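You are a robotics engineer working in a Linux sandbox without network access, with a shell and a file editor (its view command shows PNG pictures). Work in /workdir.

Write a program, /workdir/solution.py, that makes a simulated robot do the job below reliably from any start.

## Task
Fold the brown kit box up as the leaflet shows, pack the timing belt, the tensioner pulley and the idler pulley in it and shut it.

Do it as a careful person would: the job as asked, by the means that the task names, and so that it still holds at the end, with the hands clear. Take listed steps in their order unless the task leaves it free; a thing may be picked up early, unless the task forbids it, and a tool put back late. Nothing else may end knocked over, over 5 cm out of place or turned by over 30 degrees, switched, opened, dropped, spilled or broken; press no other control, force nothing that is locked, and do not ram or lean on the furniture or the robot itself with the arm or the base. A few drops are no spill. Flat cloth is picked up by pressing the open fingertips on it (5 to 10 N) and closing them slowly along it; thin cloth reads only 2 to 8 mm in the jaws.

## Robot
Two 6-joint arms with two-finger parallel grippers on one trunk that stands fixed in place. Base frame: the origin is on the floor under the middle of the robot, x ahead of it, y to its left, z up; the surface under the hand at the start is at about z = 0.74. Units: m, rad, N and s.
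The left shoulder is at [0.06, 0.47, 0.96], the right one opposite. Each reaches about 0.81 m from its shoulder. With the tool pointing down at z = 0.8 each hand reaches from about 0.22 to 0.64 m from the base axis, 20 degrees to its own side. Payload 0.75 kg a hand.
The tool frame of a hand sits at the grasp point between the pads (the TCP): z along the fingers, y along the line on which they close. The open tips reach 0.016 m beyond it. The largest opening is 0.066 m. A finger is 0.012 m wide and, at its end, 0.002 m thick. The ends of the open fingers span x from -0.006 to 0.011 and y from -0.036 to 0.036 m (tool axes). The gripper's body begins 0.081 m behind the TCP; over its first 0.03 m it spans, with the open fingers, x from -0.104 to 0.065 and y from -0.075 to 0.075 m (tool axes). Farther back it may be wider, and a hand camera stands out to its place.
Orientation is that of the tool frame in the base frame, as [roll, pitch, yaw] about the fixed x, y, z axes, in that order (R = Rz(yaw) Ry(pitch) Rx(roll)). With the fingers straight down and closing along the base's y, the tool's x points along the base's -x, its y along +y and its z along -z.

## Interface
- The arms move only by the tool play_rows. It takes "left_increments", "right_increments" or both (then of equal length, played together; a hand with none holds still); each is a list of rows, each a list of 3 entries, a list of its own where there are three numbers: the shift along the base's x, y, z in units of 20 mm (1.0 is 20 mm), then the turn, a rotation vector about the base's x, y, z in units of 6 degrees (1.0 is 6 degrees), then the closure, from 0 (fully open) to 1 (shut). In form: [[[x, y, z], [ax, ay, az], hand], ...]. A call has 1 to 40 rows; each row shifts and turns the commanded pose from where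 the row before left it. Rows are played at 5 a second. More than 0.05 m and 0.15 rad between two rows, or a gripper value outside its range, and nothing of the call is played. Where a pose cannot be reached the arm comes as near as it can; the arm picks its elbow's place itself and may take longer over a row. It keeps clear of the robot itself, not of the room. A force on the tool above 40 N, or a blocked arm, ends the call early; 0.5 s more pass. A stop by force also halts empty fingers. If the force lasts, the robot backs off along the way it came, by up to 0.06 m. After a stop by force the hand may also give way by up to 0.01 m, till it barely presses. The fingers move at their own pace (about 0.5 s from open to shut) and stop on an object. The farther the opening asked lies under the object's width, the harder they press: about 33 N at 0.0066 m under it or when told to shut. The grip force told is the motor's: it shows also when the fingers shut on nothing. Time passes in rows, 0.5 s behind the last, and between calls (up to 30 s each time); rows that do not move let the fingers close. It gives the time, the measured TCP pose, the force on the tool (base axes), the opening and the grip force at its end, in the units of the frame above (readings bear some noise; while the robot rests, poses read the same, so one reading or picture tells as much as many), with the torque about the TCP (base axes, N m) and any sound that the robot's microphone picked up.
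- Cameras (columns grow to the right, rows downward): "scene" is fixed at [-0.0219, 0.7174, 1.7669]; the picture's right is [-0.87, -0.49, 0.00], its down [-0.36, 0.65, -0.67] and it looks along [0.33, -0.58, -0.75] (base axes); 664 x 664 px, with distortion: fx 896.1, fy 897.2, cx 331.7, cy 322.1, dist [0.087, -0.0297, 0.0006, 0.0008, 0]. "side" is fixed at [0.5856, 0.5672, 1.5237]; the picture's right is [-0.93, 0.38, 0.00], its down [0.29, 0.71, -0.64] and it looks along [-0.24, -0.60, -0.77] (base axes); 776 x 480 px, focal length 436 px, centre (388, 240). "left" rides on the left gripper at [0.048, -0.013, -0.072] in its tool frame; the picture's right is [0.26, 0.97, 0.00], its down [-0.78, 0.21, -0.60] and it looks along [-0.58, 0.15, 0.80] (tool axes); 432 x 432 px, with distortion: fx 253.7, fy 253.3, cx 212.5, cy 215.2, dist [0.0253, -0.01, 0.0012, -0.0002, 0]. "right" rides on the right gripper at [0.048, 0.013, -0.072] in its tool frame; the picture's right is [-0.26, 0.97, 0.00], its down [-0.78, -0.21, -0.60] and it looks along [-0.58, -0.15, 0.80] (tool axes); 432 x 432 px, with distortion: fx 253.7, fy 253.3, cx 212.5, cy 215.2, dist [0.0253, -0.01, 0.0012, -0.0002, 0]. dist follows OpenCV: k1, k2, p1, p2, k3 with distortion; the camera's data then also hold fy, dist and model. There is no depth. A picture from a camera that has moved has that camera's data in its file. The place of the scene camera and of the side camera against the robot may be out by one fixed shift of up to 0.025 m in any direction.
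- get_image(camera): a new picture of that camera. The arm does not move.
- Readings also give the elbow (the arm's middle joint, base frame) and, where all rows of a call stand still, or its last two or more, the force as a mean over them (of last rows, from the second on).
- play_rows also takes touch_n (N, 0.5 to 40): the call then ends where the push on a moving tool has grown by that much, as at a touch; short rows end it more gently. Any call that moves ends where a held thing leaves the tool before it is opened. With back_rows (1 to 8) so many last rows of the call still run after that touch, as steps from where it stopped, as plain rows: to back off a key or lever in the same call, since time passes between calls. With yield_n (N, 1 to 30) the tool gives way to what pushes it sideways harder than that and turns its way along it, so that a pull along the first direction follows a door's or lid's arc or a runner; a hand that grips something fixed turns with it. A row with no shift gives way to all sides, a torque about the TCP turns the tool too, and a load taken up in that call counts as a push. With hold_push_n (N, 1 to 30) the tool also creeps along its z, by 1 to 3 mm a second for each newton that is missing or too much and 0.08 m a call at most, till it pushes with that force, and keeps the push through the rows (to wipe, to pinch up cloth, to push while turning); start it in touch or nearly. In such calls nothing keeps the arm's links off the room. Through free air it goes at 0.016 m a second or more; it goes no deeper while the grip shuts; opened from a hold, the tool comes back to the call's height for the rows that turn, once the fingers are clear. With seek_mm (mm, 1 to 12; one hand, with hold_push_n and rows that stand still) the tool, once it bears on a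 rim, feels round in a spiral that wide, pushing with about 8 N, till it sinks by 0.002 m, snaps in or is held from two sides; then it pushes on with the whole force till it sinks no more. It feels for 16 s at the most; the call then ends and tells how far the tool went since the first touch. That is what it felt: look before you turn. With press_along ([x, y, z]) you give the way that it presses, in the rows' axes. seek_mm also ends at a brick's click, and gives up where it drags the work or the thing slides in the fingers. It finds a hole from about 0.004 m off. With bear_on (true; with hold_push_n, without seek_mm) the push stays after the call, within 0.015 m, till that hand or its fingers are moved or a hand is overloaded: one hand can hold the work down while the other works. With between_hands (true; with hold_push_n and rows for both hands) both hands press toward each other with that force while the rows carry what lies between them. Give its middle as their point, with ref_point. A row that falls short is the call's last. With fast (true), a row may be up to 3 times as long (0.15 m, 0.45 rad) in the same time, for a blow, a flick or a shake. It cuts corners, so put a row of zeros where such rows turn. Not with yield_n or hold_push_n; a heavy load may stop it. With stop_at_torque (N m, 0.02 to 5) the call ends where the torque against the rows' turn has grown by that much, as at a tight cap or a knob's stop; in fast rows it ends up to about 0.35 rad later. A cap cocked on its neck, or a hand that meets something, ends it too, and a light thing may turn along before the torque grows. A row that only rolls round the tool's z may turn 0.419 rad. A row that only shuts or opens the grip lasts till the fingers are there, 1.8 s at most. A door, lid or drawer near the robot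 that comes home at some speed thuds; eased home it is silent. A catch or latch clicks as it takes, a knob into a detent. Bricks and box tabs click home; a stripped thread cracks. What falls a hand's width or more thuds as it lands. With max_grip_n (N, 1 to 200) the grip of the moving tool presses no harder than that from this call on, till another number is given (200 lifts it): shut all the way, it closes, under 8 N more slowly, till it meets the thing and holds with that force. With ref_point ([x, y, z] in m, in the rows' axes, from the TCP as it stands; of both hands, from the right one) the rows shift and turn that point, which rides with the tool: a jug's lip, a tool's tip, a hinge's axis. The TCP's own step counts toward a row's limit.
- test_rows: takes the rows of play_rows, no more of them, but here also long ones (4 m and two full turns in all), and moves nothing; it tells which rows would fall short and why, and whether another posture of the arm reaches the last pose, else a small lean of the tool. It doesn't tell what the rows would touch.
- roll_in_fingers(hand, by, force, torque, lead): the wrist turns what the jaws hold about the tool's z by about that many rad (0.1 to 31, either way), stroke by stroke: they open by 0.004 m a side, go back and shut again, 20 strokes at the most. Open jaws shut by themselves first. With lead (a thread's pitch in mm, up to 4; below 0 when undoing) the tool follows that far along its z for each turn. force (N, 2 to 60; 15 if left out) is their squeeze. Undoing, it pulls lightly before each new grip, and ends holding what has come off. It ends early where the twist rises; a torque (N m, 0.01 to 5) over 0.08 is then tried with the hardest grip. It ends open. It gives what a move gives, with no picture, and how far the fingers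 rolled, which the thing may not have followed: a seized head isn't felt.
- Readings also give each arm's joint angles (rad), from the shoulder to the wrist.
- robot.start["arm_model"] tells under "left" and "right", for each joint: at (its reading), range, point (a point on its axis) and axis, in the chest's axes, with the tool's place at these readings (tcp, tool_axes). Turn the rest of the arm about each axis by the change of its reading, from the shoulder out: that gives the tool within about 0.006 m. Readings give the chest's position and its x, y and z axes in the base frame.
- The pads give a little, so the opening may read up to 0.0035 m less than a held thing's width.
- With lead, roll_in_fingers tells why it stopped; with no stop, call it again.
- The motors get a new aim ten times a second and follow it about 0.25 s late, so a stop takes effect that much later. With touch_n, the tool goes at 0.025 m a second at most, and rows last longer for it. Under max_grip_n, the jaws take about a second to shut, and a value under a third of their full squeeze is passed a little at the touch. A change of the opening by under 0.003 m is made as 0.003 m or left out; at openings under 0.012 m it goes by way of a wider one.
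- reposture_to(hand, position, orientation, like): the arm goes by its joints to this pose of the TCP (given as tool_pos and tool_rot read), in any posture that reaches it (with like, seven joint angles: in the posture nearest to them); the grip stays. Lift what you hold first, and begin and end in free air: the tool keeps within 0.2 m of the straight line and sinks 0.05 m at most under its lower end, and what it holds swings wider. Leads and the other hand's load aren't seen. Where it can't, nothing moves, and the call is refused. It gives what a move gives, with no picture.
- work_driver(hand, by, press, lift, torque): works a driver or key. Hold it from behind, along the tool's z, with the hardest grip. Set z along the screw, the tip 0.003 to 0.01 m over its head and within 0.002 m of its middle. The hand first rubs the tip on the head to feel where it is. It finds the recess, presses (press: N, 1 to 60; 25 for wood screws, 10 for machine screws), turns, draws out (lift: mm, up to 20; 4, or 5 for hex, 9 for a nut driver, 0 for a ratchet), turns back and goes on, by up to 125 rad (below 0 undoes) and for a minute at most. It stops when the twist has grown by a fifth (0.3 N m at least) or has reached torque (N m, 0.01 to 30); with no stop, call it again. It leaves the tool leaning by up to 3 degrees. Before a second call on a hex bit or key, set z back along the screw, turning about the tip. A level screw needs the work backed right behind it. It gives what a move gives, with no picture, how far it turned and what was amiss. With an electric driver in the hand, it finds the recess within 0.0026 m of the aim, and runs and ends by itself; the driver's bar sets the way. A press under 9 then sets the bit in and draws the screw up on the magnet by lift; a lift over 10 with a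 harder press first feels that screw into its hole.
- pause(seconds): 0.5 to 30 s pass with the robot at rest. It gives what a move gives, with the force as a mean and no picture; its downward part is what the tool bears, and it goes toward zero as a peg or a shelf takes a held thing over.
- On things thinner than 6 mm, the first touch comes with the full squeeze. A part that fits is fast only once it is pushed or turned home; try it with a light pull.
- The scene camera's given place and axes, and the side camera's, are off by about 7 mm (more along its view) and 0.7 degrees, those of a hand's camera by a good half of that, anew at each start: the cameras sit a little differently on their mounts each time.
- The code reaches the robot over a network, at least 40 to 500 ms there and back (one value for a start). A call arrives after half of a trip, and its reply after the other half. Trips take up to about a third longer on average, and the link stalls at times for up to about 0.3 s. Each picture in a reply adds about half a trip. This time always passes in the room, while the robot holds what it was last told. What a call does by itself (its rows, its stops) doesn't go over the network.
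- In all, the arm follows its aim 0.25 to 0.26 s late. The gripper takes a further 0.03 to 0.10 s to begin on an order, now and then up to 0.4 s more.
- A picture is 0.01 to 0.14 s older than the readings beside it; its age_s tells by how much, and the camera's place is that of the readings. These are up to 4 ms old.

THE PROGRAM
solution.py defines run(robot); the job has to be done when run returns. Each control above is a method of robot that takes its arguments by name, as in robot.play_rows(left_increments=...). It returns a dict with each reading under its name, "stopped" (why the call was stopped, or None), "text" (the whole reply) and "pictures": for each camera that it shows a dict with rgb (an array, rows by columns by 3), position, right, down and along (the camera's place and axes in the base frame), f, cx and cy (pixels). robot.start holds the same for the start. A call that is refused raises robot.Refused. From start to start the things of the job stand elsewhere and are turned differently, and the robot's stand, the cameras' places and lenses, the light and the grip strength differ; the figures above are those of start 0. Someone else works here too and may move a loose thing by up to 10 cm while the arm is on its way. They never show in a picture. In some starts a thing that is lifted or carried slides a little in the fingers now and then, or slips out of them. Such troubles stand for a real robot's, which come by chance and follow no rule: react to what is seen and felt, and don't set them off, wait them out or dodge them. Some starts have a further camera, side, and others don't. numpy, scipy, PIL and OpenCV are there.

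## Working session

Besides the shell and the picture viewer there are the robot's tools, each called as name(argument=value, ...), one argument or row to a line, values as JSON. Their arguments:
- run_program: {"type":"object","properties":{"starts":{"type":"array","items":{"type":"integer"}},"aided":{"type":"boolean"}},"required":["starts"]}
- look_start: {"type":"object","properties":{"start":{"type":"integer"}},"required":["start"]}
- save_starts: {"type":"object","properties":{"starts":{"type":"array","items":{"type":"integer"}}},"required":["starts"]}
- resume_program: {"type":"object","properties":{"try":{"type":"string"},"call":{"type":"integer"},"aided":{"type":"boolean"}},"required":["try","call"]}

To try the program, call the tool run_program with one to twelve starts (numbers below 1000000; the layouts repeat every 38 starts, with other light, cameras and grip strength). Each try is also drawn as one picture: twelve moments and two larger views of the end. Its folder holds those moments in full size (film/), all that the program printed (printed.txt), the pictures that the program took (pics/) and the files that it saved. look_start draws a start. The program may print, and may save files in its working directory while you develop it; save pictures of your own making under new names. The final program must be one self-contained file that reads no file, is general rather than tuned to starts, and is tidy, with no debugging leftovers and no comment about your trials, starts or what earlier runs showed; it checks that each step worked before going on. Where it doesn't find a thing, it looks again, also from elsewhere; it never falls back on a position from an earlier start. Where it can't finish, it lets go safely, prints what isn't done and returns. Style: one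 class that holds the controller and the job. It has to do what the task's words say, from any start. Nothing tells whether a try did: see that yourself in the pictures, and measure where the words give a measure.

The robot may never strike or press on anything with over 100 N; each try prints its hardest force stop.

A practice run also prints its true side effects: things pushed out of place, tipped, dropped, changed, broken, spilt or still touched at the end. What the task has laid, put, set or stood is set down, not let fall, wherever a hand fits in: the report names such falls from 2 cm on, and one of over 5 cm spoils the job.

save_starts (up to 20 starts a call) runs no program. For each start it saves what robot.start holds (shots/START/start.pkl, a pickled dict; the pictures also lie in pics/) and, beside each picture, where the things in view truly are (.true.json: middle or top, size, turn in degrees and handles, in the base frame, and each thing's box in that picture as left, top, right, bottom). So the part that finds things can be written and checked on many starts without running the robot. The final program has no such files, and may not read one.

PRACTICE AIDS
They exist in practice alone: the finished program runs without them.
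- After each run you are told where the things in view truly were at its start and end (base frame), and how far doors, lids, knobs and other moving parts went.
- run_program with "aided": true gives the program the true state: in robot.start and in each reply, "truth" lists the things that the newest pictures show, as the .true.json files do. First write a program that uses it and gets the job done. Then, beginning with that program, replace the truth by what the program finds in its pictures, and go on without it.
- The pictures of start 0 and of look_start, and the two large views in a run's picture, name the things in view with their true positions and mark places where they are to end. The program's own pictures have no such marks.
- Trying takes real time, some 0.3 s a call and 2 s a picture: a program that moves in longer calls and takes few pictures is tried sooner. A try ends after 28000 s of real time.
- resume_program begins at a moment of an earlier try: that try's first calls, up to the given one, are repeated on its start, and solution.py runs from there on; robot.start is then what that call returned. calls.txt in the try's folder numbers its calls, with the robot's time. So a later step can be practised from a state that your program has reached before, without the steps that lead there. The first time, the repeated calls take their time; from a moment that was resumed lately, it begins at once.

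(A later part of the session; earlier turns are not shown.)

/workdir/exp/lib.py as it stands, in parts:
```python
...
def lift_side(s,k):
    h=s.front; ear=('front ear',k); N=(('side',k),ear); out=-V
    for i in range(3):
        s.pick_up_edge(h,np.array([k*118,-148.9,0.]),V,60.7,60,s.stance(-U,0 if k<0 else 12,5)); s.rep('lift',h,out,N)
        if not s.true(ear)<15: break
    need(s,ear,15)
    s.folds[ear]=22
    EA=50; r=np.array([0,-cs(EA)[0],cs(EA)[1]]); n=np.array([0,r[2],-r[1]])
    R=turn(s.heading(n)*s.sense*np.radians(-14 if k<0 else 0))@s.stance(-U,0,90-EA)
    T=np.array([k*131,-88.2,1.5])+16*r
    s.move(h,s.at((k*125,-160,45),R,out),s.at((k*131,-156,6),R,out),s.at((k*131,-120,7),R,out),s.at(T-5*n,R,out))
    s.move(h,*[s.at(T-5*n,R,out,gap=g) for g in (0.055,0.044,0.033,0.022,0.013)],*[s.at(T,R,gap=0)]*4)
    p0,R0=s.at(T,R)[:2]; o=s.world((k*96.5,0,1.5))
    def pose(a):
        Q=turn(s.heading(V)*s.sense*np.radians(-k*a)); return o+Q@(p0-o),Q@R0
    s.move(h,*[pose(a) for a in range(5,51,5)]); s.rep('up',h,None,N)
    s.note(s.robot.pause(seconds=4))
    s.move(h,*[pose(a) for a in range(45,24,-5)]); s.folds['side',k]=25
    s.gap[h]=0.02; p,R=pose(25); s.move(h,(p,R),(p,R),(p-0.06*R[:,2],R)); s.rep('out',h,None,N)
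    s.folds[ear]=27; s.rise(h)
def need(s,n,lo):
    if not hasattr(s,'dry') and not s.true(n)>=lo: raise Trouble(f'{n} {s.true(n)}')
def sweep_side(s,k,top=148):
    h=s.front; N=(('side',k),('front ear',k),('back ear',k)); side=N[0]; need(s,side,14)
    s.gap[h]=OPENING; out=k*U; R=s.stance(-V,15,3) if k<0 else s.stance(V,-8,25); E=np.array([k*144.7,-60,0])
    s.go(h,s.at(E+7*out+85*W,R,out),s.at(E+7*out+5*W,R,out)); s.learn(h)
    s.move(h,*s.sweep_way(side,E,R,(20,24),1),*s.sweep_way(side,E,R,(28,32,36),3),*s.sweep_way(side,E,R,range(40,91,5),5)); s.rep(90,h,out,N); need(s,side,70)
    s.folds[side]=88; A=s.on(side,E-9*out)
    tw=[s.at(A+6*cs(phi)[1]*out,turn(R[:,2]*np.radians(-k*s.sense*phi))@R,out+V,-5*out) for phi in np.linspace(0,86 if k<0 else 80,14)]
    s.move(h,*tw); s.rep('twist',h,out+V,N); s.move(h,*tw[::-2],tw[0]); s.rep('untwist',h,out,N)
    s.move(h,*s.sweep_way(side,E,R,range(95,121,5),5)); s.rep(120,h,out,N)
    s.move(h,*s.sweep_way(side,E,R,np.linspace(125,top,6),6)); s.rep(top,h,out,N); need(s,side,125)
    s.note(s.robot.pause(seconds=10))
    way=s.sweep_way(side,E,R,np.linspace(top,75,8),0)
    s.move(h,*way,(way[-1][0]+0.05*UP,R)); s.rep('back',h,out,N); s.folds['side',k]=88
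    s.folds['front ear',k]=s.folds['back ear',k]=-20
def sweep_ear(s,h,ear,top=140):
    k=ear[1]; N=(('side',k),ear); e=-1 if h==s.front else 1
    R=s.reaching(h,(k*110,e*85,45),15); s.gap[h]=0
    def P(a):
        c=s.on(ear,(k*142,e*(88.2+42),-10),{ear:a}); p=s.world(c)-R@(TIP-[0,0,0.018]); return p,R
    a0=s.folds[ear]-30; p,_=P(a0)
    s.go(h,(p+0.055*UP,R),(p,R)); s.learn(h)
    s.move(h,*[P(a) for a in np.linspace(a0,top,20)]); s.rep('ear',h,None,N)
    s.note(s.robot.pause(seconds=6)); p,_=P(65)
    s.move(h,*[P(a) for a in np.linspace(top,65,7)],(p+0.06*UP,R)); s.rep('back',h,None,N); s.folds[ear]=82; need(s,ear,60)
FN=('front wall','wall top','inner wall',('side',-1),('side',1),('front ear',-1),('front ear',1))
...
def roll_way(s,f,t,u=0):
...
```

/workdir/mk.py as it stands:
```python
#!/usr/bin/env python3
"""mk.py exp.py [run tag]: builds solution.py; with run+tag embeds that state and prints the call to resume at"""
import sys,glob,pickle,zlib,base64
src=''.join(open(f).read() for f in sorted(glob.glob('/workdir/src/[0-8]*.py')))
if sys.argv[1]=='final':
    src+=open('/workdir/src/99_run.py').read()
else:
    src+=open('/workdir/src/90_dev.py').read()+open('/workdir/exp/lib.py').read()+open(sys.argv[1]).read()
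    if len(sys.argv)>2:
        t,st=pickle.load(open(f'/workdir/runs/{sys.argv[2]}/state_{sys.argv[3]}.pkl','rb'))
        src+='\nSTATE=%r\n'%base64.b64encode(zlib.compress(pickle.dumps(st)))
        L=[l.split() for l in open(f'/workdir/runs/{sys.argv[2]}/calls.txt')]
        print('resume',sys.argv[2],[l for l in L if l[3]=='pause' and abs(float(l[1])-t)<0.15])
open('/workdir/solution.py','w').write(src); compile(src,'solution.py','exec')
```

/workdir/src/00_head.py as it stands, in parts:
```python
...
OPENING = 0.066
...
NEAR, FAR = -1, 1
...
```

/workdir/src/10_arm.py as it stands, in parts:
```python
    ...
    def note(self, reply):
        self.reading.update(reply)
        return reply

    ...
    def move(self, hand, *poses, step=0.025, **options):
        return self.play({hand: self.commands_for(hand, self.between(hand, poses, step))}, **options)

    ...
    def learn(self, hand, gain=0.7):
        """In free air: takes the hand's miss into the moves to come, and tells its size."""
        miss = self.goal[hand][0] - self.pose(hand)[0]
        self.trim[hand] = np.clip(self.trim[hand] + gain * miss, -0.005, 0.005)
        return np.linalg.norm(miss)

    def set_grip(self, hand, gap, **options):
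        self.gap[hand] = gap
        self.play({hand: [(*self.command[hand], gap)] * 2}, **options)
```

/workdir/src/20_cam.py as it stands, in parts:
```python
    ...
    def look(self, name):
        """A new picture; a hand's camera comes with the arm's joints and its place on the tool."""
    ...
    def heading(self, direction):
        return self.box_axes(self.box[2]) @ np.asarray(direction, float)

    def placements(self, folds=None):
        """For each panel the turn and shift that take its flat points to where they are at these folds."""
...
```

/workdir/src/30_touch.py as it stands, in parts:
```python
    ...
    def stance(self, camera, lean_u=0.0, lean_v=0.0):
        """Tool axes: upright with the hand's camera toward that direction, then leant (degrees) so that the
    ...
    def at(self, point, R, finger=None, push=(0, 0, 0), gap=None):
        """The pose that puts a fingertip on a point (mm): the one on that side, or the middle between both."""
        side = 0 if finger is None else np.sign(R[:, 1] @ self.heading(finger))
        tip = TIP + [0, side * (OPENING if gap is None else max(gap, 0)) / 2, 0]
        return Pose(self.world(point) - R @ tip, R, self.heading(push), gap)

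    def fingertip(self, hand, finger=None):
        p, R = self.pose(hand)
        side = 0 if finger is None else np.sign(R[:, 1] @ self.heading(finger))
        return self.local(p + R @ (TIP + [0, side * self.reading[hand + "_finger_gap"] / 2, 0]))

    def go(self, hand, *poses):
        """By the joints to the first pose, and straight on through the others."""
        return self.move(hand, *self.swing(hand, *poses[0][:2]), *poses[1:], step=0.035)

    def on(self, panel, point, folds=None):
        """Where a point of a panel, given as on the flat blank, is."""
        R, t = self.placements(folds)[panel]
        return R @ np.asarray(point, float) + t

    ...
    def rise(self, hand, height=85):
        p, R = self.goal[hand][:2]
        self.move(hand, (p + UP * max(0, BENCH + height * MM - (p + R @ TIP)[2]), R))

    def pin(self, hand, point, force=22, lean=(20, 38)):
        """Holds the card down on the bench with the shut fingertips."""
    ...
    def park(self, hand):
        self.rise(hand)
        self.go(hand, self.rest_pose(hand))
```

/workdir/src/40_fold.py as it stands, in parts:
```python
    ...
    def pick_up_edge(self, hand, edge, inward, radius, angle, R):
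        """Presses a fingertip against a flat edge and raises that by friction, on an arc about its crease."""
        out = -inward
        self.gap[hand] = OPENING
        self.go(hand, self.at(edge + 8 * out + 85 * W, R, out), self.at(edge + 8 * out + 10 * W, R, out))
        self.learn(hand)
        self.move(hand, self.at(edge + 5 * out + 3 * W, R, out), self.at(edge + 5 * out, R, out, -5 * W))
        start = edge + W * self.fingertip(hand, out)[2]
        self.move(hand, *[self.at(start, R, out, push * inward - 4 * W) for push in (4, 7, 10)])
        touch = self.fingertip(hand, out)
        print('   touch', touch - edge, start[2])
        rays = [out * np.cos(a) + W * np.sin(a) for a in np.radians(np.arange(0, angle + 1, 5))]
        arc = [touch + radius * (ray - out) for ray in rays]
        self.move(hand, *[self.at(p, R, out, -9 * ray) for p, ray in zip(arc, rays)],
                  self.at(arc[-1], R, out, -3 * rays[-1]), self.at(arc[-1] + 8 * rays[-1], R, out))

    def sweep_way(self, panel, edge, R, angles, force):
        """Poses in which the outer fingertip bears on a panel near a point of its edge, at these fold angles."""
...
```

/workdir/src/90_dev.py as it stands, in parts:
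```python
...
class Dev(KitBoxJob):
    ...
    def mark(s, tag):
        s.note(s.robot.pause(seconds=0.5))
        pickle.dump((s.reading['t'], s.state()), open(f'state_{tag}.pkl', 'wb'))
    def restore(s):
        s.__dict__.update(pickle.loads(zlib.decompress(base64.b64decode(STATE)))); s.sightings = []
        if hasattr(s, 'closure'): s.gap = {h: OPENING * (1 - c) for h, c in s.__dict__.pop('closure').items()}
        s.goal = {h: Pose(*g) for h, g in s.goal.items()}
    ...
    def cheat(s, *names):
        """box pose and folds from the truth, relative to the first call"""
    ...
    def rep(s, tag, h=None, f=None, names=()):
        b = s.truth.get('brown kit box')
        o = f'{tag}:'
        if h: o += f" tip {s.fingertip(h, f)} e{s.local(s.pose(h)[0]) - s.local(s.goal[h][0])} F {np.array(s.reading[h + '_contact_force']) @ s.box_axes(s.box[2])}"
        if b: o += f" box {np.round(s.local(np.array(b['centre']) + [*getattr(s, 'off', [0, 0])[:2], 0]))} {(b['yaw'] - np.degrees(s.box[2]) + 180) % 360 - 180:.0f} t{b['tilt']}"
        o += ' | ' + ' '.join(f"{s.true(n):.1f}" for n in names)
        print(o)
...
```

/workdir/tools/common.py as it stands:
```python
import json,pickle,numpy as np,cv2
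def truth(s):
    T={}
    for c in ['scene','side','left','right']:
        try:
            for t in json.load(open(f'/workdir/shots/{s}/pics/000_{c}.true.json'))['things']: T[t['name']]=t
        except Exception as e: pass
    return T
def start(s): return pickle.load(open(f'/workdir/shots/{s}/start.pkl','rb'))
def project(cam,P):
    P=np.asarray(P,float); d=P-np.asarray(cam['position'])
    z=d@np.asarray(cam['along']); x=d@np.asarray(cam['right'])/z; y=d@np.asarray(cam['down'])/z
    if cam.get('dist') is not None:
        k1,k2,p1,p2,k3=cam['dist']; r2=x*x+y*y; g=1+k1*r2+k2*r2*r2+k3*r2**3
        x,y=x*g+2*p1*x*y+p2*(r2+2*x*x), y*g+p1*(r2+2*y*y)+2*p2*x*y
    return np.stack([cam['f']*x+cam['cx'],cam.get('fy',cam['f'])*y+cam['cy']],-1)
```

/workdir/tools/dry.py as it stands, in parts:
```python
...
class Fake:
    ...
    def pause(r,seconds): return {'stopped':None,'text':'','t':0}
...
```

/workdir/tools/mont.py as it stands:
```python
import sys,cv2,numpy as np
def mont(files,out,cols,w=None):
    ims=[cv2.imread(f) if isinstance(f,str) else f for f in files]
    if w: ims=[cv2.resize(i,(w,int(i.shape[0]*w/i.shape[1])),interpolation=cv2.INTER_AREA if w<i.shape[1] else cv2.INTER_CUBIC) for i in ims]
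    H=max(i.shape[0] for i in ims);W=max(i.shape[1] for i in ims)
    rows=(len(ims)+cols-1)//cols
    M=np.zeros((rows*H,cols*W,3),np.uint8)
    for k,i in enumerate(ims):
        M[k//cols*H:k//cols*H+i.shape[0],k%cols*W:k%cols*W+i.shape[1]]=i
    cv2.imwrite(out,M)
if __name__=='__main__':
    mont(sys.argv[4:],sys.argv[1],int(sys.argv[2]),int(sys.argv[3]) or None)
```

resume_program(
  try="030_start1",
  call=115,
  aided=true,
)

```text
start 1: the program ran to its end; ended at 381 s after 37 calls; force stops 0; side effects: kit box is still touched; picture: runs/032_start1/film.png
truly, at the start (base frame, m): brown kit box middle [0.435, -0.091, 0.741], turned -3.0 degrees; timing belt middle [0.381, 0.353, 0.751], turned -1.0 degrees; brown kit box inside top [0.435, -0.089, 0.743], turned -3.0 degrees; tensioner pulley middle [0.606, -0.284, 0.751], turned -124.0 degrees; idler pulley middle [0.423, -0.333, 0.751], turned -152.0 degrees; brown kit box left front ear middle [0.308, -0.201, 0.741], turned to -0.0 degrees (shut 90.0, open 0.0); brown kit box wall top middle [0.427, -0.234, 0.741], turned to -0.0 degrees (shut 90.0, open 0.0); brown kit box front wall middle [0.428, -0.207, 0.741], turned to -0.0 degrees (shut 90.0, open 0.0); brown kit box inner wall middle [0.425, -0.261, 0.741], turned to 0.0 degrees (shut 90.0, open 0.0); brown kit box left side middle [0.315, -0.084, 0.741], turned to 0.0 degrees (shut 90.0, open 0.0); brown kit box left back ear middle [0.322, 0.031, 0.741], turned to 0.0 degrees (shut 90.0, open 0.0); brown kit box right front ear middle [0.549, -0.216, 0.741], turned to -0.0 degrees (shut 90.0, open 0.0); brown kit box left lid wing middle [0.339, 0.145, 0.741], turned to 0.0 degrees (shut 90.0, open 0.0);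 brown kit box right side middle [0.556, -0.098, 0.741], turned to 0.0 degrees (shut 90.0, open 0.0); brown kit box back wall middle [0.442, 0.024, 0.741], turned to -0.0 degrees (shut 90.0, open 0.0); brown kit box lid middle [0.449, 0.135, 0.741], turned to 0.0 degrees (shut 90.0, open 0.0)
truly, at the end (base frame, m): brown kit box middle [0.44, -0.088, 0.741], turned -5.0 degrees; timing belt middle [0.381, 0.353, 0.751], turned -1.0 degrees; brown kit box inside top [0.44, -0.086, 0.743], turned -5.0 degrees; tensioner pulley middle [0.606, -0.284, 0.751], turned -124.0 degrees; idler pulley middle [0.423, -0.333, 0.751], turned -152.0 degrees; brown kit box inner wall middle [0.431, -0.19, 0.799], turned to 64.1 degrees (shut 90.0, open 0.0); brown kit box back wall middle [0.451, 0.028, 0.742], turned to 0.0 degrees (shut 90.0, open 0.0); brown kit box right back ear middle [0.522, -0.005, 0.769], turned to 86.1 degrees (shut 90.0, open 0.0); brown kit box wall top middle [0.429, -0.209, 0.783], turned to 29.9 degrees (shut 90.0, open 0.0); brown kit box front wall middle [0.43, -0.194, 0.76], turned to 51.7 degrees (shut 90.0, open 0.0); brown kit box left back ear middle [0.377, 0.012, 0.768], turned to 79.5 degrees (shut 90.0, open 0.0); brown kit box right front ear middle [0.502, -0.187, 0.769], turned to 81.2 degrees (shut 90.0, open 0.0); brown kit box right side middle [0.54, -0.097, 0.765], turned to 82.2 degrees (shut 90.0, open 0.0); brown kit box left front ear middle [0.362, -0.172, 0.769], turned to 83.9 degrees (shut 90.0, open 0.0); brown kit box left side middle [0.342, -0.078, 0.766], turned to 83.6 degrees (shut 90.0, open 0.0); brown kit box lid middle [0.462, 0.138, 0.742], turned to -0.0 degrees (shut 90.0, open 0.0)
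truly, parts that move: brown kit box left front ear turns from 90 (shut) to 0 (open) degrees: -0 at the start, -0 to 116.5 on the way, 83.9 at the end; brown kit box wall top turns from 90 (shut) to 0 (open) degrees: -0 at the start, -0 to 58.2 on the way, 29.9 at the end; brown kit box front wall turns from 90 (shut) to 0 (open) degrees: -0 at the start, -0 to 93.2 on the way, 51.7 at the end; brown kit box inner wall turns from 90 (shut) to 0 (open) degrees: 0 at the start, 0 to 121.5 on the way, 64.1 at the end; brown kit box left side turns from 90 (shut) to 0 (open) degrees: 0 at the start, 0 to 90 on the way, 83.6 at the end; brown kit box left back ear turns from 90 (shut) to 0 (open) degrees: 0 at the start, 0 to 79.5 on the way, 79.5 at the end; brown kit box right front ear turns from 90 (shut) to 0 (open) degrees: -0 at the start, -0 to 108.9 on the way, 81.2 at the end; brown kit box left lid wing turns from 90 (shut) to 0 (open) degrees: 0 at the start, 0 to 0 on the way, 0 at the end
raised: tip [-91.6  12.7  50.4] e[ 4.9  2.6 -3.6] F [ 0.  0. -4.] box [ 6.  1. 17.] 1 t7 | 0.1 -0.0 -0.0 83.2 73.3 83.8 78.0
lowered: tip [-88.   16.6  23.9] e[ 8.5  6.5 -2.1] F [ 3.4 -0.6 12.1] box [10.  4.  1.] 1 t0 | 9.3 4.8 4.0 90.0 73.3 83.8 78.0
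50: tip [ -77.5 -154.4   68.7] e[ 0.5 -1.5 -1. ] F [-0.5 -1.5 -5.1] box [10.  4.  1.] 1 t0 | 40.1 8.9 7.7 89.6 73.3 85.9 78.0
set: tip [  -0.8 -204.7   20.4] e[-0.8  0.3  0.4] F [-3.3  0.1  2.2] box [10.  4.  1.] 1 t0 | 18.1 1.1 1.2 89.8 73.3 83.9 78.0
85: tip [   0.8 -103.7   90.5] e[ 0.8 -0.7 -0.9] F [-3.5 -4.7  1.6] box [-1.  1.  1.] 1 t0 | 77.5 7.3 6.3 82.6 73.3 87.3 85.3
30: tip [  2.6 -76.4  87.8] e[ 2.4 -1.1  0.1] F [-4.5 -6.1  2.3] box [-1.  1.  1.] 1 t0 | 92.1 11.6 9.6 82.3 73.3 105.1 96.2
     gap 0.0215 0.021452645917720965 0.1
60: tip [  2.1 -57.4  77.7] e[2.  2.6 2.9] F [-3.1 -4.2  5.8] box [-1.  1.  1.] 1 t0 | 93.2 34.6 13.4 81.4 74.2 116.5 103.5
     gap 0.0374 0.037394186452445306 0.9
90: tip [  1.7 -49.4  61.4] e[1.6 2.5 5.4] F [-2.3 -3.5 11. ] box [-1.  1.  1.] 1 t0 | 92.2 56.1 18.3 81.7 80.3 104.6 108.9
     gap 0.0447 0.04415264052788899 3.1
120: tip [  2.  -50.9  50.1] e[ 1.9  2.5 13.4] F [-10.2 -10.1  20.1] box [-1.  1.  1.] 1 t0 | 91.9 40.3 54.8 82.2 82.9 102.5 107.6
     gap 0.0412 0.04016247424898533 2.6
150: tip [  3.4 -69.7  25.3] e[ 3.4 -1.   4.6] F [-4.8 -6.4  9.7] box [-1.  1.  1.] 2 t0 | 90.5 51.4 101.9 86.3 86.3 91.7 91.7
     gap 0.022 0.027300103991295156 12.3
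180: tip [  3.4 -82.6  21.8] e[3.2 1.2 8. ] F [0.  0.5 4.4] box [-1.  1.  1.] 2 t0 | 90.6 57.4 121.5 87.8 87.8 90.0 90.0
     gap 0.0087 0.009705912579698588 19.7
pinch: tip [  3.4 -83.1  21.8] e[3.3 1.  8. ] F [0.2 2.3 6.5] box [-1.  1.  1.] 2 t0 | 90.6 58.2 121.1 87.8 87.8 90.0 90.0
0.0081
off: tip [  0.6 -73.5  84.9] e[ 0.6 -0.5 -0.7] F [ 0.3  0.2 -2.9] box [-1.  1.  1.] 2 t0 | 51.7 29.9 64.2 83.6 82.2 83.9 81.3
```

```bash
cd /workdir; ls runs/032_start1/pics/*.png; python3 tools/mont.py v/a.png 3 432 $(ls runs/032_start1/pics/*_left.png runs/032_start1/pics/*_right.png)
```

```text
runs/032_start1/pics/151_scene.png
runs/032_start1/pics/157_scene.png
runs/032_start1/pics/158_right.png
runs/032_start1/pics/176_left.png
runs/032_start1/pics/177_right.png
runs/032_start1/pics/180_left.png
runs/032_start1/pics/181_right.png
runs/032_start1/pics/187_scene.png
runs/032_start1/pics/188_left.png
```

View /workdir/v/a.png

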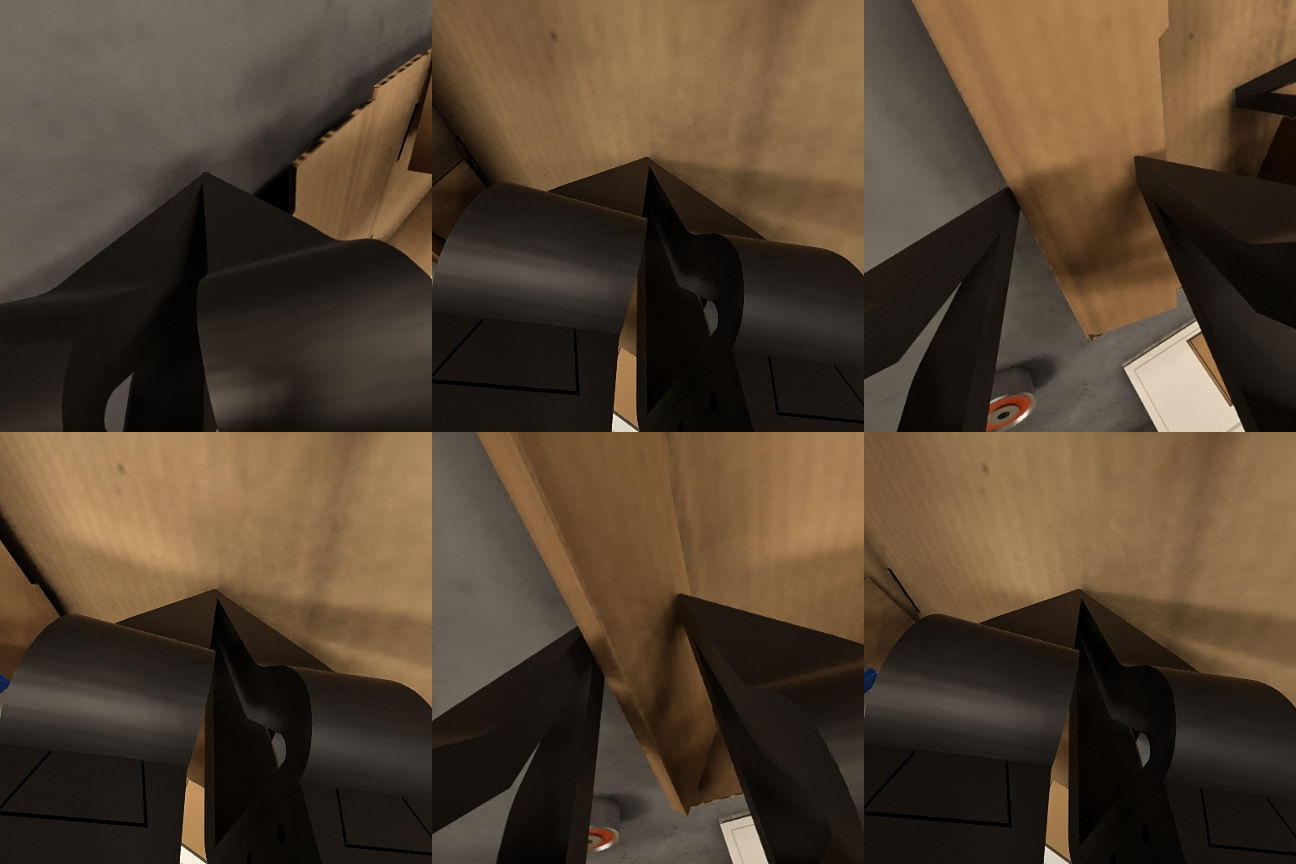

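```bash
cd /workdir; cat > exp/e22.py <<'E'
def experiment(s):
    s.restore(); s.look('scene'); s.cheat()
    h=s.front; s.gap[h]=0; R=s.stance(-U,0,40)
    s.move(h,*[roll_way(s,f,0) for f in range(15,86,5)])
    s.move(h,*[roll_way(s,90,t) for t in np.linspace(0,150,26)]); s.rep(150,h,V,FN)
    s.mark('r150')
    R=s.stance(-U,0,0); c=np.array([0,-88.3,22.])
    s.move(h,s.at(c,R,gap=0.02),s.at(c,R,gap=0.014)); s.rep('14',h,V,FN); print(s.reading[h+'_finger_gap'],s.reading[h+'_grip_force'])
    s.set_grip(h,0,max_grip_n=14); s.rep('pinch',h,V,FN); print(s.reading[h+'_finger_gap'],s.reading[h+'_grip_force'])
    for F in (8,14,20,26,32):
        z=s.fingertip(h)[2]; s.move(h,s.at((0,-88.3,z),R,push=-F*W)); s.rep(F,h,V,FN); print(s.reading[h+'_finger_gap'],s.reading[h+'_grip_force'])
    s.mark('pushed')
    s.set_grip(h,0.03,max_grip_n=200); s.rise(h); s.rep('off',h,V,FN)
E
./mk.py exp/e22.py 032_start1 lifted
```

```text
resume 032_start1 [['134', '359.2', 's', 'pause']]
```

resume_program(
  try="032_start1",
  call=134,
  aided=true,
)

```text
start 1: the program ran to its end; ended at 386 s after 14 calls; force stops 1, the hardest at 40 N; side effects: kit box is still touched; picture: runs/033_start1/film.png
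truly, at the start (base frame, m): brown kit box middle [0.435, -0.091, 0.741], turned -3.0 degrees; timing belt middle [0.381, 0.353, 0.751], turned -1.0 degrees; brown kit box inside top [0.435, -0.089, 0.743], turned -3.0 degrees; tensioner pulley middle [0.606, -0.284, 0.751], turned -124.0 degrees; idler pulley middle [0.423, -0.333, 0.751], turned -152.0 degrees; brown kit box left front ear middle [0.308, -0.201, 0.741], turned to -0.0 degrees (shut 90.0, open 0.0); brown kit box wall top middle [0.427, -0.234, 0.741], turned to -0.0 degrees (shut 90.0, open 0.0); brown kit box front wall middle [0.428, -0.207, 0.741], turned to -0.0 degrees (shut 90.0, open 0.0); brown kit box inner wall middle [0.425, -0.261, 0.741], turned to 0.0 degrees (shut 90.0, open 0.0); brown kit box left side middle [0.315, -0.084, 0.741], turned to 0.0 degrees (shut 90.0, open 0.0); brown kit box left back ear middle [0.322, 0.031, 0.741], turned to 0.0 degrees (shut 90.0, open 0.0); brown kit box right front ear middle [0.549, -0.216, 0.741], turned to -0.0 degrees (shut 90.0, open 0.0); brown kit box left lid wing middle [0.339, 0.145, 0.741], turned to 0.0 degrees (shut 90.0, open 0.0); brown kit box right side middle [0.556, -0.098, 0.741], turned to 0.0 degrees (shut 90.0, open 0.0); brown kit box back wall middle [0.442, 0.024, 0.741], turned to -0.0 degrees (shut 90.0, open 0.0); brown kit box lid middle [0.449, 0.135, 0.741], turned to 0.0 degrees (shut 90.0, open 0.0)
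truly, at the end (base frame, m): brown kit box middle [0.445, -0.046, 0.742], turned -9.0 degrees; timing belt middle [0.381, 0.353, 0.751], turned -1.0 degrees; brown kit box inside top [0.446, -0.044, 0.743], turned -9.0 degrees; tensioner pulley middle [0.606, -0.284, 0.751], turned -124.0 degrees; idler pulley middle [0.423, -0.333, 0.751], turned -152.0 degrees; brown kit box inner wall middle [0.427, -0.161, 0.807], turned to 14.9 degrees (shut 90.0, open 0.0); brown kit box wall top middle [0.426, -0.168, 0.781], turned to 42.9 degrees (shut 90.0, open 0.0); brown kit box right side middle [0.545, -0.061, 0.765], turned to 80.3 degrees (shut 90.0, open 0.0); brown kit box right back ear middle [0.533, 0.032, 0.77], turned to 85.7 degrees (shut 90.0, open 0.0); brown kit box front wall middle [0.429, -0.152, 0.76], turned to 48.1 degrees (shut 90.0, open 0.0); brown kit box back wall middle [0.463, 0.069, 0.741], turned to -0.0 degrees (shut 90.0, open 0.0); brown kit box right front ear middle [0.502, -0.15, 0.77], turned to 78.6 degrees (shut 90.0, open 0.0); brown kit box left back ear middle [0.388, 0.058, 0.768], turned to 79.1 degrees (shut 90.0, open 0.0); brown kit box left side middle [0.347, -0.03, 0.766], turned to 83.5 degrees (shut 90.0, open 0.0); brown kit box left front ear middle [0.362, -0.125, 0.769], turned to 83.5 degrees (shut 90.0, open 0.0); brown kit box lid middle [0.481, 0.178, 0.741], turned to 0.0 degrees (shut 90.0, open 0.0)
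truly, parts that move: brown kit box left front ear turns from 90 (shut) to 0 (open) degrees: -0 at the start, -0 to 112.5 on the way, 83.5 at the end; brown kit box wall top turns from 90 (shut) to 0 (open) degrees: -0 at the start, -0 to 90.6 on the way, 42.9 at the end; brown kit box front wall turns from 90 (shut) to 0 (open) degrees: -0 at the start, -0 to 93 on the way, 48.1 at the end; brown kit box inner wall turns from 90 (shut) to 0 (open) degrees: 0 at the start, 0 to 33.9 on the way, 14.9 at the end; brown kit box left side turns from 90 (shut) to 0 (open) degrees: 0 at the start, 0 to 90 on the way, 83.5 at the end; brown kit box left back ear turns from 90 (shut) to 0 (open) degrees: 0 at the start, 0 to 79.5 on the way, 79.1 at the end; brown kit box right front ear turns from 90 (shut) to 0 (open) degrees: -0 at the start, -0 to 112.3 on the way, 78.6 at the end; brown kit box left lid wing turns from 90 (shut) to 0 (open) degrees: 0 at the start, 0 to 0 on the way, 0 at the end
   >> stopped in row 24 (right hand): the force on the tool passed its limit at 40 N (the readings are from after the stop); the commanded pose is now the measured one
150: tip [  3.8 -52.9  57.4] e[0. 0. 0.] F [ 1.4 -0.4  4.7] box [1. 1. 1.] 2 t0 | 93.0 53.6 25.8 80.9 81.0 112.5 112.3
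14: tip [  6.5 -60.8  54.4] e[ 5.8 18.6 32. ] F [-6.3 -4.3 22. ] box [3. 7. 1.] 2 t0 | 91.9 51.5 33.9 82.3 82.3 103.4 103.3
0.0157 3.7
pinch: tip [  6.5 -65.7  53.3] e[ 5.9 16.6 31. ] F [-7.2 -6.3 22.1] box [3. 7. 1.] 2 t0 | 91.6 60.4 26.5 84.0 84.0 104.5 104.4
0.0104 11.8
8: tip [  5.5 -84.9  59.5] e[5.3 3.2 6.6] F [5.2 1.7 1.6] box [3. 7. 1.] 2 t0 | 76.5 49.4 20.9 83.7 82.7 87.3 87.1
0.0 25.7
14: tip [  3.6 -88.1  59.3] e[ 3.5  0.2 -0.2] F [5.2 3.7 2.7] box [3. 7. 1.] 2 t0 | 75.3 47.3 19.9 83.7 82.6 87.1 86.9
0.0 25.7
20: tip [  2.8 -88.8  58.8] e[ 2.8 -0.5 -0.5] F [4.6 2.1 5.4] box [3. 7. 1.] 2 t0 | 74.8 47.1 19.2 83.7 82.6 87.1 86.8
0.0 25.8
26: tip [  2.7 -94.5  54.9] e[ 2.7 -6.  -3.8] F [ 1.9 -2.5 10.9] box [3. 7. 1.] 2 t0 | 67.0 59.6 21.1 83.6 82.4 85.6 85.1
0.0 25.7
32: tip [  -3.9 -112.9   33.7] e[ -3.2 -23.8 -21.4] F [ 3.2 -3.4  6.5] box [ 0. 15.  1.] -0 t0 | 25.5 90.6 22.6 83.6 83.6 83.9 78.1
0.0 25.0
off: tip [  4.  -70.3  94.2] e[3.7 2.7 9. ] F [ 0.3 -0.4 -2.6] box [-1. 42.  1.] -2 t0 | 48.1 42.9 14.9 83.5 80.3 83.5 78.6
```

```bash
cd /workdir; cat runs/030_start1/printed.txt; diff <(sed -n '/^def lift_side/,/^FN/p' runs/030_start1/solution.py | head -52) <(sed -n '/^def lift_side/,/^FN/p' exp/lib.py) | head -20; ls runs/030_start1/*.pkl
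```

```text
   touch [ 1.6 -0.9 -1. ] -0.9416920155049802
lift: tip [-117.  -124.9   55.7] e[-0.5 -1.4 -2.8] F [ 2.6  2.3 -2.5] box [ 1. -1.  1.] -0 t0 | 0.0 21.8
up: tip [-110.3  -99.3   38.1] e[-1.  -0.8  2.3] F [-5.7 -3.8  7. ] box [ 1. -1.  1.] -0 t0 | 48.9 49.9
out: tip [-117.1 -135.8   72. ] e[-0.2  0.1 -1.7] F [ 2.6  2.  -3.1] box [ 1. -1.  1.] -0 t0 | 24.2 27.5
90: tip [-102.8  -57.1   37.5] e[-4.6  3.3 -3.4] F [-9.3 -6.4  0.9] box [ 1. -1.  1.] 1 t0 | 78.3 27.5 0.0
twist: tip [-109.5  -54.    39.3] e[-3.   6.  -1.3] F [ 1.7  6.5 -4.6] box [ 1. -1.  1.] 1 t0 | 77.1 -20.2 0.0
untwist: tip [-102.   -57.    38.5] e[-2.7  3.1 -2.1] F [-5.8 -5.   2.5] box [ 2. -1.  1.] 2 t0 | 78.8 -4.0 0.0
120: tip [-79.8 -55.8  35.9] e[-1.7  4.1 -0.2] F [-6.3 -4.6  3.9] box [ 2. -1.  1.] 2 t0 | 112.1 -3.8 0.0
148: tip [-65.8 -55.8  26.3] e[-1.8  4.1  2.9] F [-4.8 -3.5 10.5] box [ 2. -1.  1.] 2 t0 | 137.6 -5.9 -4.7
back: tip [-108.   -59.    83.5] e[-0.7  1.1 -2.6] F [ 0.1 -0.4 -2.8] box [ 2. -1.  1.] 2 t0 | 83.2 -3.5 -0.5
   touch [0.6 1.  0.4] 0.45383359220163566
lift: tip [ 118.6 -123.3   58.7] e[ 0.2 -1.8 -1.2] F [ 6.6  4.2 -2.2] box [0. 0. 1.] 1 t0 | 1.0 21.2
up: tip [ 110.8 -100.1   33.7] e[ 1.5 -1.5 -2. ] F [1.9 1.2 1.1] box [0. 0. 1.] -0 t0 | 48.4 50.0
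out: tip [ 104.3 -137.8   65.8] e[ 1.2 -0.7 -3.1] F [ 4.6  0.9 -3.7] box [-1. -1.  1.] -0 t0 | 23.9 25.1
90: tip [ 98.3 -66.1  33.3] e[ 0.3 -5.7 -7. ] F [10.8  2.9 -4.9] box [-4. -1.  1.] -1 t0 | 82.1 25.1 0.1
twist: tip [ 99.1 -62.2  37.4] e[-6.2 -2.2 -3.1] F [-1.4  0.3  0.5] box [-4. -2.  1.] -1 t0 | 90.1 -20.7 0.1
untwist: tip [ 95.3 -66.8  35.5] e[-3.8 -6.8 -4.4] F [ 6.5  0.3 -4.4] box [-5. -2.  1.] -1 t0 | 85.5 -3.7 0.1
120: tip [ 83.6 -66.7  35.2] e[ 5.2 -6.3 -1.1] F [9.4 2.6 0.3] box [-5. -2.  1.] -1 t0 | 105.2 -3.6 0.1
148: tip [ 69.4 -65.9  25.2] e[ 5.  -5.6  1.3] F [6.7 1.3 9.1] box [-5. -2.  1.] -1 t0 | 136.4 -4.2 -3.0
back: tip [108.9 -61.3  83.8] e[ 0.2 -1.5 -2. ] F [ 0.2  0.2 -2.8] box [-5. -2.  1.] -1 t0 | 81.9 -3.3 -0.6
ear: tip [ 68.9 -63.7  32.3] e[-2.2 -3.  -1.9] F [-4.1 -4.4  1.1] box [-2.  3.  1.] 1 t0 | 77.8 132.7
back: tip [  71.8 -113.1   90.2] e[-1.9  0.4 -3.6] F [ 0.5  0.1 -3.7] box [-2.  3.  1.] 1 t0 | 73.9 78.1
ear: tip [-62.1 -61.8  32.6] e[ 1.8 -2.3 -0.9] F [-2.6 -5.9  1.8] box [1. 0. 1.] 1 t0 | 91.9 142.7
back: tip [ -67.1 -111.8   90.4] e[-0.6  0.6 -2.8] F [ 0.2  0.8 -2.4] box [1. 0. 1.] 1 t0 | 82.4 83.9
ear: tip [76.  57.9 35.1] e[-0.3  1.5 -2.5] F [-6.7  7.3  2.5] box [-0.  2.  1.] 1 t0 | 73.3 145.7
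back: tip [ 80.3 110.9  94.6] e[ 1.4  1.6 -2.7] F [-0.9 -0.3 -2.1] box [-0.  2.  1.] 1 t0 | 73.3 86.2
ear: tip [-58.6  61.5  33.2] e[ 4.9  1.9 -0.3] F [-5.3  8.   2.1] box [0. 0. 1.] 1 t0 | 91.6 134.8
back: tip [-65.2 112.4  90.4] e[ 0.9 -0.2 -2.8] F [-0.5 -0.9 -3. ] box [0. 0. 1.] 1 t0 | 83.6 79.6
12,15c12,13
<     for c in (0.3,0.6,0.85):
<         s.closure[h]=c; s.move(h,s.at(T-5*n,R,out,gap=OPENING*(1-c)))
<     s.closure[h]=1; s.move(h,*[s.at(T,R)]*3)
<     p0,R0=s.at(T,R); o=s.world((k*96.5,0,1.5))
---
>     s.move(h,*[s.at(T-5*n,R,out,gap=g) for g in (0.055,0.044,0.033,0.022,0.013)],*[s.at(T,R,gap=0)]*4)
>     p0,R0=s.at(T,R)[:2]; o=s.world((k*96.5,0,1.5))
21c19
<     s.closure[h]=0.7; p,R=pose(25); s.move(h,(p,R),(p,R),(p-0.06*R[:,2],R)); s.rep('out',h,None,N)
---
>     s.gap[h]=0.02; p,R=pose(25); s.move(h,(p,R),(p,R),(p-0.06*R[:,2],R)); s.rep('out',h,None,N)
27c25
<     s.closure[h]=0; out=k*U; R=s.stance(-V,15,3) if k<0 else s.stance(V,-8,25); E=np.array([k*144.7,-60,0])
---
>     s.gap[h]=OPENING; out=k*U; R=s.stance(-V,15,3) if k<0 else s.stance(V,-8,25); E=np.array([k*144.7,-60,0])
41c39
<     R=s.reaching(h,(k*110,e*85,45),15); s.closure[h]=1
---
>     R=s.reaching(h,(k*110,e*85,45),15); s.gap[h]=0
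runs/030_start1/pics.pkl
runs/030_start1/state_ears.pkl
runs/030_start1/state_pin.pkl
runs/030_start1/state_sides.pkl
```

```bash
cd /workdir; python3 - <<'E'
s=open('exp/lib.py').read()
s=s.replace("def sweep_side(s,k,top=148):","def sweep_side(s,k,top=168):")
s=s.replace("s.move(h,*s.sweep_way(side,E,R,np.linspace(125,top,6),6)); s.rep(top,h,out,N);","s.move(h,*s.sweep_way(side,E,R,np.linspace(125,150,6),6)); s.rep(150,h,out,N); s.move(h,*s.sweep_way(side,E,R,np.linspace(154,top,5),7)); s.rep(top,h,out,N); print('   pin F',s.reading[s.back+'_contact_force']);")
s=s.replace("""    s.move(h,*[P(a) for a in np.linspace(a0,top,20)]); s.rep('ear',h,None,N)
""","""    A=np.linspace(a0,top,20)
    for i in range(0,20,getattr(s,'fine',20)): s.move(h,*[P(a) for a in A[i:i+getattr(s,'fine',20)]]); s.rep('ear',h,None,N)
""")
s=s.replace("s.rep('lift',h,out,N)\n","pass\n").replace("; s.rep('up',h,None,N)","").replace("; s.rep('out',h,None,N)","").replace("; s.rep('untwist',h,out,N)","").replace("; s.rep(120,h,out,N)","")
open('exp/lib.py','w').write(s)
s=open('src/40_fold.py').read()
s=s.replace("        print('   touch', touch - edge, start[2])\n","")
open('src/40_fold.py','w').write(s)
E
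cat > exp/e23.py <<'E'
def experiment(s):
    s.restore(); s.look('scene'); s.cheat()
    for k in (NEAR,FAR):
        lift_side(s,k); s.cheat(); sweep_side(s,k); s.cheat(('front ear',k),('back ear',k),('side',k))
    s.rise(s.front); s.rise(s.back); s.pin(s.back,(-10,62),12,(12,40)); s.mark('sides'); s.cheat()
    s.fine=2
    for k in (FAR,NEAR): s.folds['front ear',k]=-25; sweep_ear(s,s.front,('front ear',k)); s.cheat(); s.fine=5
    s.mark('fears')
E
./mk.py exp/e23.py 030_start1 pin; python3 tools/dry.py
```

```text
resume 030_start1 [['37', '81.6', 's', 'pause']]
  ! lift_side:650 rjoint 2@3/11 q4
  ! sweep_side:671 hands 16@5/6 L[ -27  -75 -105] R[-118  -24 -103]
  ! sweep_side:671 hands 7@4/5 L[ -19  -75 -105] R[-118  -24 -103]
   pin F [-0.1, -0.5, 0.1]
  ! sweep_side:674 hands 7@0/11 L[ -19  -75 -105] R[-118  -24 -103]
   pin F [-0.1, -0.5, 0.1]
calls 58 rows 489
```

```bash
cd /workdir; sed -i "s/s.restore(); s.look('scene'); s.cheat()$/s.restore(); s.look('scene'); s.cheat(); s.rise(s.back); s.pin(s.back,(5,60),20,(20,42))/" exp/e23.py; ./mk.py exp/e23.py 030_start1 pin; python3 tools/dry.py
```

```text
resume 030_start1 [['37', '81.6', 's', 'pause']]
  ! lift_side:650 rjoint 2@3/11 q4
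   pin F [-0.1, -0.5, 0.1]
   pin F [-0.1, -0.5, 0.1]
calls 61 rows 504
```

resume_program(
  try="030_start1",
  call=37,
  aided=true,
)

```text
start 1: the program ran to its end; ended at 251 s after 64 calls; force stops 0; side effects: kit box is still touched; picture: runs/034_start1/film.png
truly, at the start (base frame, m): brown kit box middle [0.435, -0.091, 0.741], turned -3.0 degrees; timing belt middle [0.381, 0.353, 0.751], turned -1.0 degrees; brown kit box inside top [0.435, -0.089, 0.743], turned -3.0 degrees; tensioner pulley middle [0.606, -0.284, 0.751], turned -124.0 degrees; idler pulley middle [0.423, -0.333, 0.751], turned -152.0 degrees; brown kit box left front ear middle [0.308, -0.201, 0.741], turned to -0.0 degrees (shut 90.0, open 0.0); brown kit box wall top middle [0.427, -0.234, 0.741], turned to -0.0 degrees (shut 90.0, open 0.0); brown kit box front wall middle [0.428, -0.207, 0.741], turned to -0.0 degrees (shut 90.0, open 0.0); brown kit box inner wall middle [0.425, -0.261, 0.741], turned to 0.0 degrees (shut 90.0, open 0.0); brown kit box left side middle [0.315, -0.084, 0.741], turned to 0.0 degrees (shut 90.0, open 0.0); brown kit box left back ear middle [0.322, 0.031, 0.741], turned to 0.0 degrees (shut 90.0, open 0.0); brown kit box right front ear middle [0.549, -0.216, 0.741], turned to -0.0 degrees (shut 90.0, open 0.0); brown kit box left lid wing middle [0.339, 0.145, 0.741], turned to 0.0 degrees (shut 90.0, open 0.0); brown kit box right side middle [0.556, -0.098, 0.741], turned to 0.0 degrees (shut 90.0, open 0.0); brown kit box back wall middle [0.442, 0.024, 0.741], turned to -0.0 degrees (shut 90.0, open 0.0); brown kit box lid middle [0.449, 0.135, 0.741], turned to 0.0 degrees (shut 90.0, open 0.0)
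truly, at the end (base frame, m): brown kit box middle [0.445, -0.085, 0.741], turned 0.0 degrees; timing belt middle [0.381, 0.353, 0.751], turned -1.0 degrees; brown kit box inside top [0.445, -0.084, 0.743], turned 0.0 degrees; tensioner pulley middle [0.606, -0.284, 0.751], turned -124.0 degrees; idler pulley middle [0.423, -0.333, 0.751], turned -152.0 degrees; brown kit box back wall middle [0.444, 0.03, 0.741], turned to 0.0 degrees (shut 90.0, open 0.0); brown kit box right front ear middle [0.519, -0.19, 0.767], turned to 54.5 degrees (shut 90.0, open 0.0); brown kit box left side middle [0.35, -0.086, 0.766], turned to 94.6 degrees (shut 90.0, open 0.0); brown kit box wall top middle [0.445, -0.229, 0.742], turned to 0.0 degrees (shut 90.0, open 0.0); brown kit box front wall middle [0.445, -0.201, 0.742], turned to 0.0 degrees (shut 90.0, open 0.0); brown kit box left back ear middle [0.332, 0.023, 0.767], turned to -40.9 degrees (shut 90.0, open 0.0); brown kit box right back ear middle [0.547, 0.03, 0.765], turned to -10.7 degrees (shut 90.0, open 0.0); brown kit box inner wall middle [0.445, -0.256, 0.742], turned to -0.0 degrees (shut 90.0, open 0.0); brown kit box right side middle [0.543, -0.085, 0.766], turned to 86.4 degrees (shut 90.0, open 0.0); brown kit box lid middle [0.444, 0.141, 0.741], turned to -0.0 degrees (shut 90.0, open 0.0); brown kit box left front ear middle [0.331, -0.196, 0.767], turned to -40.8 degrees (shut 90.0, open 0.0)
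truly, parts that move: brown kit box left front ear turns from 90 (shut) to 0 (open) degrees: -0 at the start, -72.8 to 50.4 on the way, -40.8 at the end; brown kit box wall top turns from 90 (shut) to 0 (open) degrees: -0 at the start, -0 to -0 on the way, 0 at the end; brown kit box front wall turns from 90 (shut) to 0 (open) degrees: -0 at the start, -0 to -0 on the way, 0 at the end; brown kit box inner wall turns from 90 (shut) to 0 (open) degrees: 0 at the start, 0 to 0 on the way, -0 at the end; brown kit box left side turns from 90 (shut) to 0 (open) degrees: 0 at the start, 0 to 159 on the way, 94.6 at the end; brown kit box left back ear turns from 90 (shut) to 0 (open) degrees: 0 at the start, -72.8 to 0 on the way, -40.9 at the end; brown kit box right front ear turns from 90 (shut) to 0 (open) degrees: -0 at the start, -25.9 to 94 on the way, 54.5 at the end; brown kit box left lid wing turns from 90 (shut) to 0 (open) degrees: 0 at the start, 0 to 0 on the way, 0 at the end
90: tip [-102.6  -60.7   37. ] e[-4.5 -0.4 -3.7] F [-8.3 -4.2 -1. ] box [1. 0. 1.] 1 t0 | 78.6 28.4 0.0
twist: tip [-108.5  -57.3   39.4] e[-2.2  2.8 -1.1] F [-0.3  4.3 -5.7] box [ 1. -1.  1.] 2 t0 | 78.4 -19.4 0.0
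150: tip [-64.  -58.7  26. ] e[-0.9  1.2  3.7] F [-6.1 -4.9 12.2] box [ 1. -1.  1.] 2 t0 | 139.7 -9.6 -8.3
168: tip [-59.5 -58.4  20.1] e[-1.4  1.5  9.2] F [-7.6 -5.7 20.6] box [ 1. -1.  1.] 2 t0 | 150.4 -39.7 -38.6
   pin F [-0.2, 0.6, 18.3]
back: tip [-108.6  -61.3   84.4] e[-1.3 -1.2 -1.9] F [ 0.8 -0.2 -2.1] box [ 2. -1.  1.] 2 t0 | 94.7 -40.9 -40.9
90: tip [ 98.4 -67.   31.7] e[ 0.4 -6.5 -8.6] F [10.9  2.4 -5.4] box [-3. -1.  1.] -1 t0 | 81.7 25.4 0.1
twist: tip [ 98.4 -63.2  36.8] e[-7.  -3.1 -3.6] F [-3.2  0.1  2.3] box [-5. -2.  1.] -2 t0 | 89.4 -21.6 0.1
150: tip [ 69.5 -64.7  23.7] e[ 5.9 -4.4  0.8] F [ 3.8 -0.7  9.5] box [-5. -2.  1.] -2 t0 | 136.2 -4.0 -2.9
168: tip [ 70.  -64.2  20. ] e[11.1 -4.   8.1] F [ 2.7 -3.9 15.7] box [-5. -2.  1.] -2 t0 | 141.4 -15.7 -13.6
   pin F [0.4, -0.1, 18.3]
back: tip [106.3 -60.6  81.1] e[-2.2 -0.5 -4.7] F [ 0.9  0.4 -2.4] box [-5. -2.  1.] -2 t0 | 86.2 -3.3 -10.7
ear: tip [ 140.1 -106.5   24.5] e[-0.7  0.6 -2.5] F [ 6.9  3.7 -2.8] box [0. 0. 1.] 1 t0 | 86.1 -3.3
ear: tip [ 130.7 -119.6   26. ] e[-0.1 -0.5 -1.7] F [ 4.5  4.4 -3. ] box [0. 0. 1.] 1 t0 | 86.1 -3.3
ear: tip [ 118.6 -127.1   27.4] e[ 1.2 -0.6 -1.2] F [ 6.1  3.1 -2.5] box [0. 0. 1.] 1 t0 | 86.1 6.2
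ear: tip [ 103.3 -129.7   29.2] e[ 1.1 -0.9 -0.4] F [ 5.4  2.4 -2.1] box [0. 0. 1.] 1 t0 | 86.9 21.0
ear: tip [  88.9 -127.2   29.6] e[ 2.  -1.5 -1. ] F [ 6.   2.6 -2.4] box [0. 0. 1.] 1 t0 | 89.7 33.9
ear: tip [  76.5 -119.4   29.7] e[ 2.7 -1.9 -1.7] F [ 6.2  2.7 -2.2] box [0. 0. 1.] 1 t0 | 90.8 49.6
ear: tip [  68.6 -110.3   29.3] e[ 4.1 -5.1 -2.8] F [-0.1 -3.1  0.9] box [0. 0. 1.] 1 t0 | 92.1 67.0
ear: tip [ 63.6 -94.8  30.6] e[ 3.6 -4.6 -1.8] F [-2.9 -5.3  1.1] box [0. 0. 1.] 1 t0 | 92.2 94.0
ear: tip [ 69.9 -89.7  30.7] e[  8.9 -14.8  -1.6] F [ -3.9 -10.7   3.2] box [5. 3. 1.] 3 t0 | 93.0 94.0
ear: tip [ 81.  -79.6  30.4] e[ 13.5 -18.8  -1.4] F [ -3.6 -12.    5.3] box [12.  7.  1.] 7 t0 | 93.9 94.0
back: tip [  69.7 -114.4   89.3] e[-0.4 -0.8 -2.4] F [-0.7  0.9 -2.9] box [13.  9.  1.] 7 t0 | 86.4 54.5
TROUBLE ('front ear', 1) 54.5
```

```bash
cd /workdir; cat >> exp/lib.py <<'E'
def turn_ear(s,h,ear,top=140,lean=85):
    k=ear[1]; side=('side',k); N=(side,ear)
    def P(a,gap=None,up=0,sg=lean):
        f={ear:a,side:sg}; Q=s.placements(f)[ear][0]
        x=s.heading(Q@(-V))*k; z=s.heading(Q@(-k*U))
        return s.at(s.on(ear,(k*(125+up),-88.2-36,1.5),f),np.column_stack([x,np.cross(z,x),z]),gap=gap)
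    s.gap[h]=OPENING
    s.go(h,P(-15,up=60,sg=90),P(-15,up=28,sg=90)); s.learn(h)
    s.move(h,P(-15,sg=90),step=0.012); s.move(h,*[P(-15,g,sg=88) for g in (0.05,0.035,0.02,0.01,0,0,0)]); s.rep('grip',h,None,N); print('   gap',s.reading[h+'_finger_gap'])
    A=np.linspace(-15,top,24)
    for i in range(0,24,getattr(s,'fine',24)): s.move(h,*[P(a) for a in A[i:i+getattr(s,'fine',24)]]); s.rep('ear',h,None,N)
    s.note(s.robot.pause(seconds=6))
    s.move(h,*[P(a) for a in np.linspace(top,80,9)],P(80,0.01),P(80,0.022),P(80,up=50)); s.rep('back',h,None,N); s.folds[ear]=84; need(s,ear,60)
E
cat > exp/e24.py <<'E'
def experiment(s):
    s.restore(); s.look('scene'); s.cheat(); s.fine=6
    for k in (FAR,NEAR): turn_ear(s,s.front,('front ear',k)); s.cheat()
    s.mark('fears'); s.fine=7
    s.park(s.front); s.park(s.back); s.look('scene'); s.pin(s.front,(-10,-62),12,(5,35))
    for k in (FAR,NEAR): s.folds['back ear',k]=-28; sweep_ear(s,s.back,('back ear',k)); s.cheat()
    s.park(s.back); s.park(s.front); s.look('scene'); s.mark('ears')
E
./mk.py exp/e24.py 034_start1 sides; python3 tools/dry.py
```

```text
resume 034_start1 [['86', '224.3', 's', 'pause']]
   gap 0.002
   gap 0.002
  ! sweep_ear:682 ljoint 4@29/30 q1, lfing 2@29/30 ('back ear', 1)
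  ! sweep_ear:684 ljoint 4@0/7 q1
  ! sweep_ear:684 ljoint 4@5/7 q4
  ! sweep_ear:686 ljoint 4@6/10 q4
calls 36 rows 381
```

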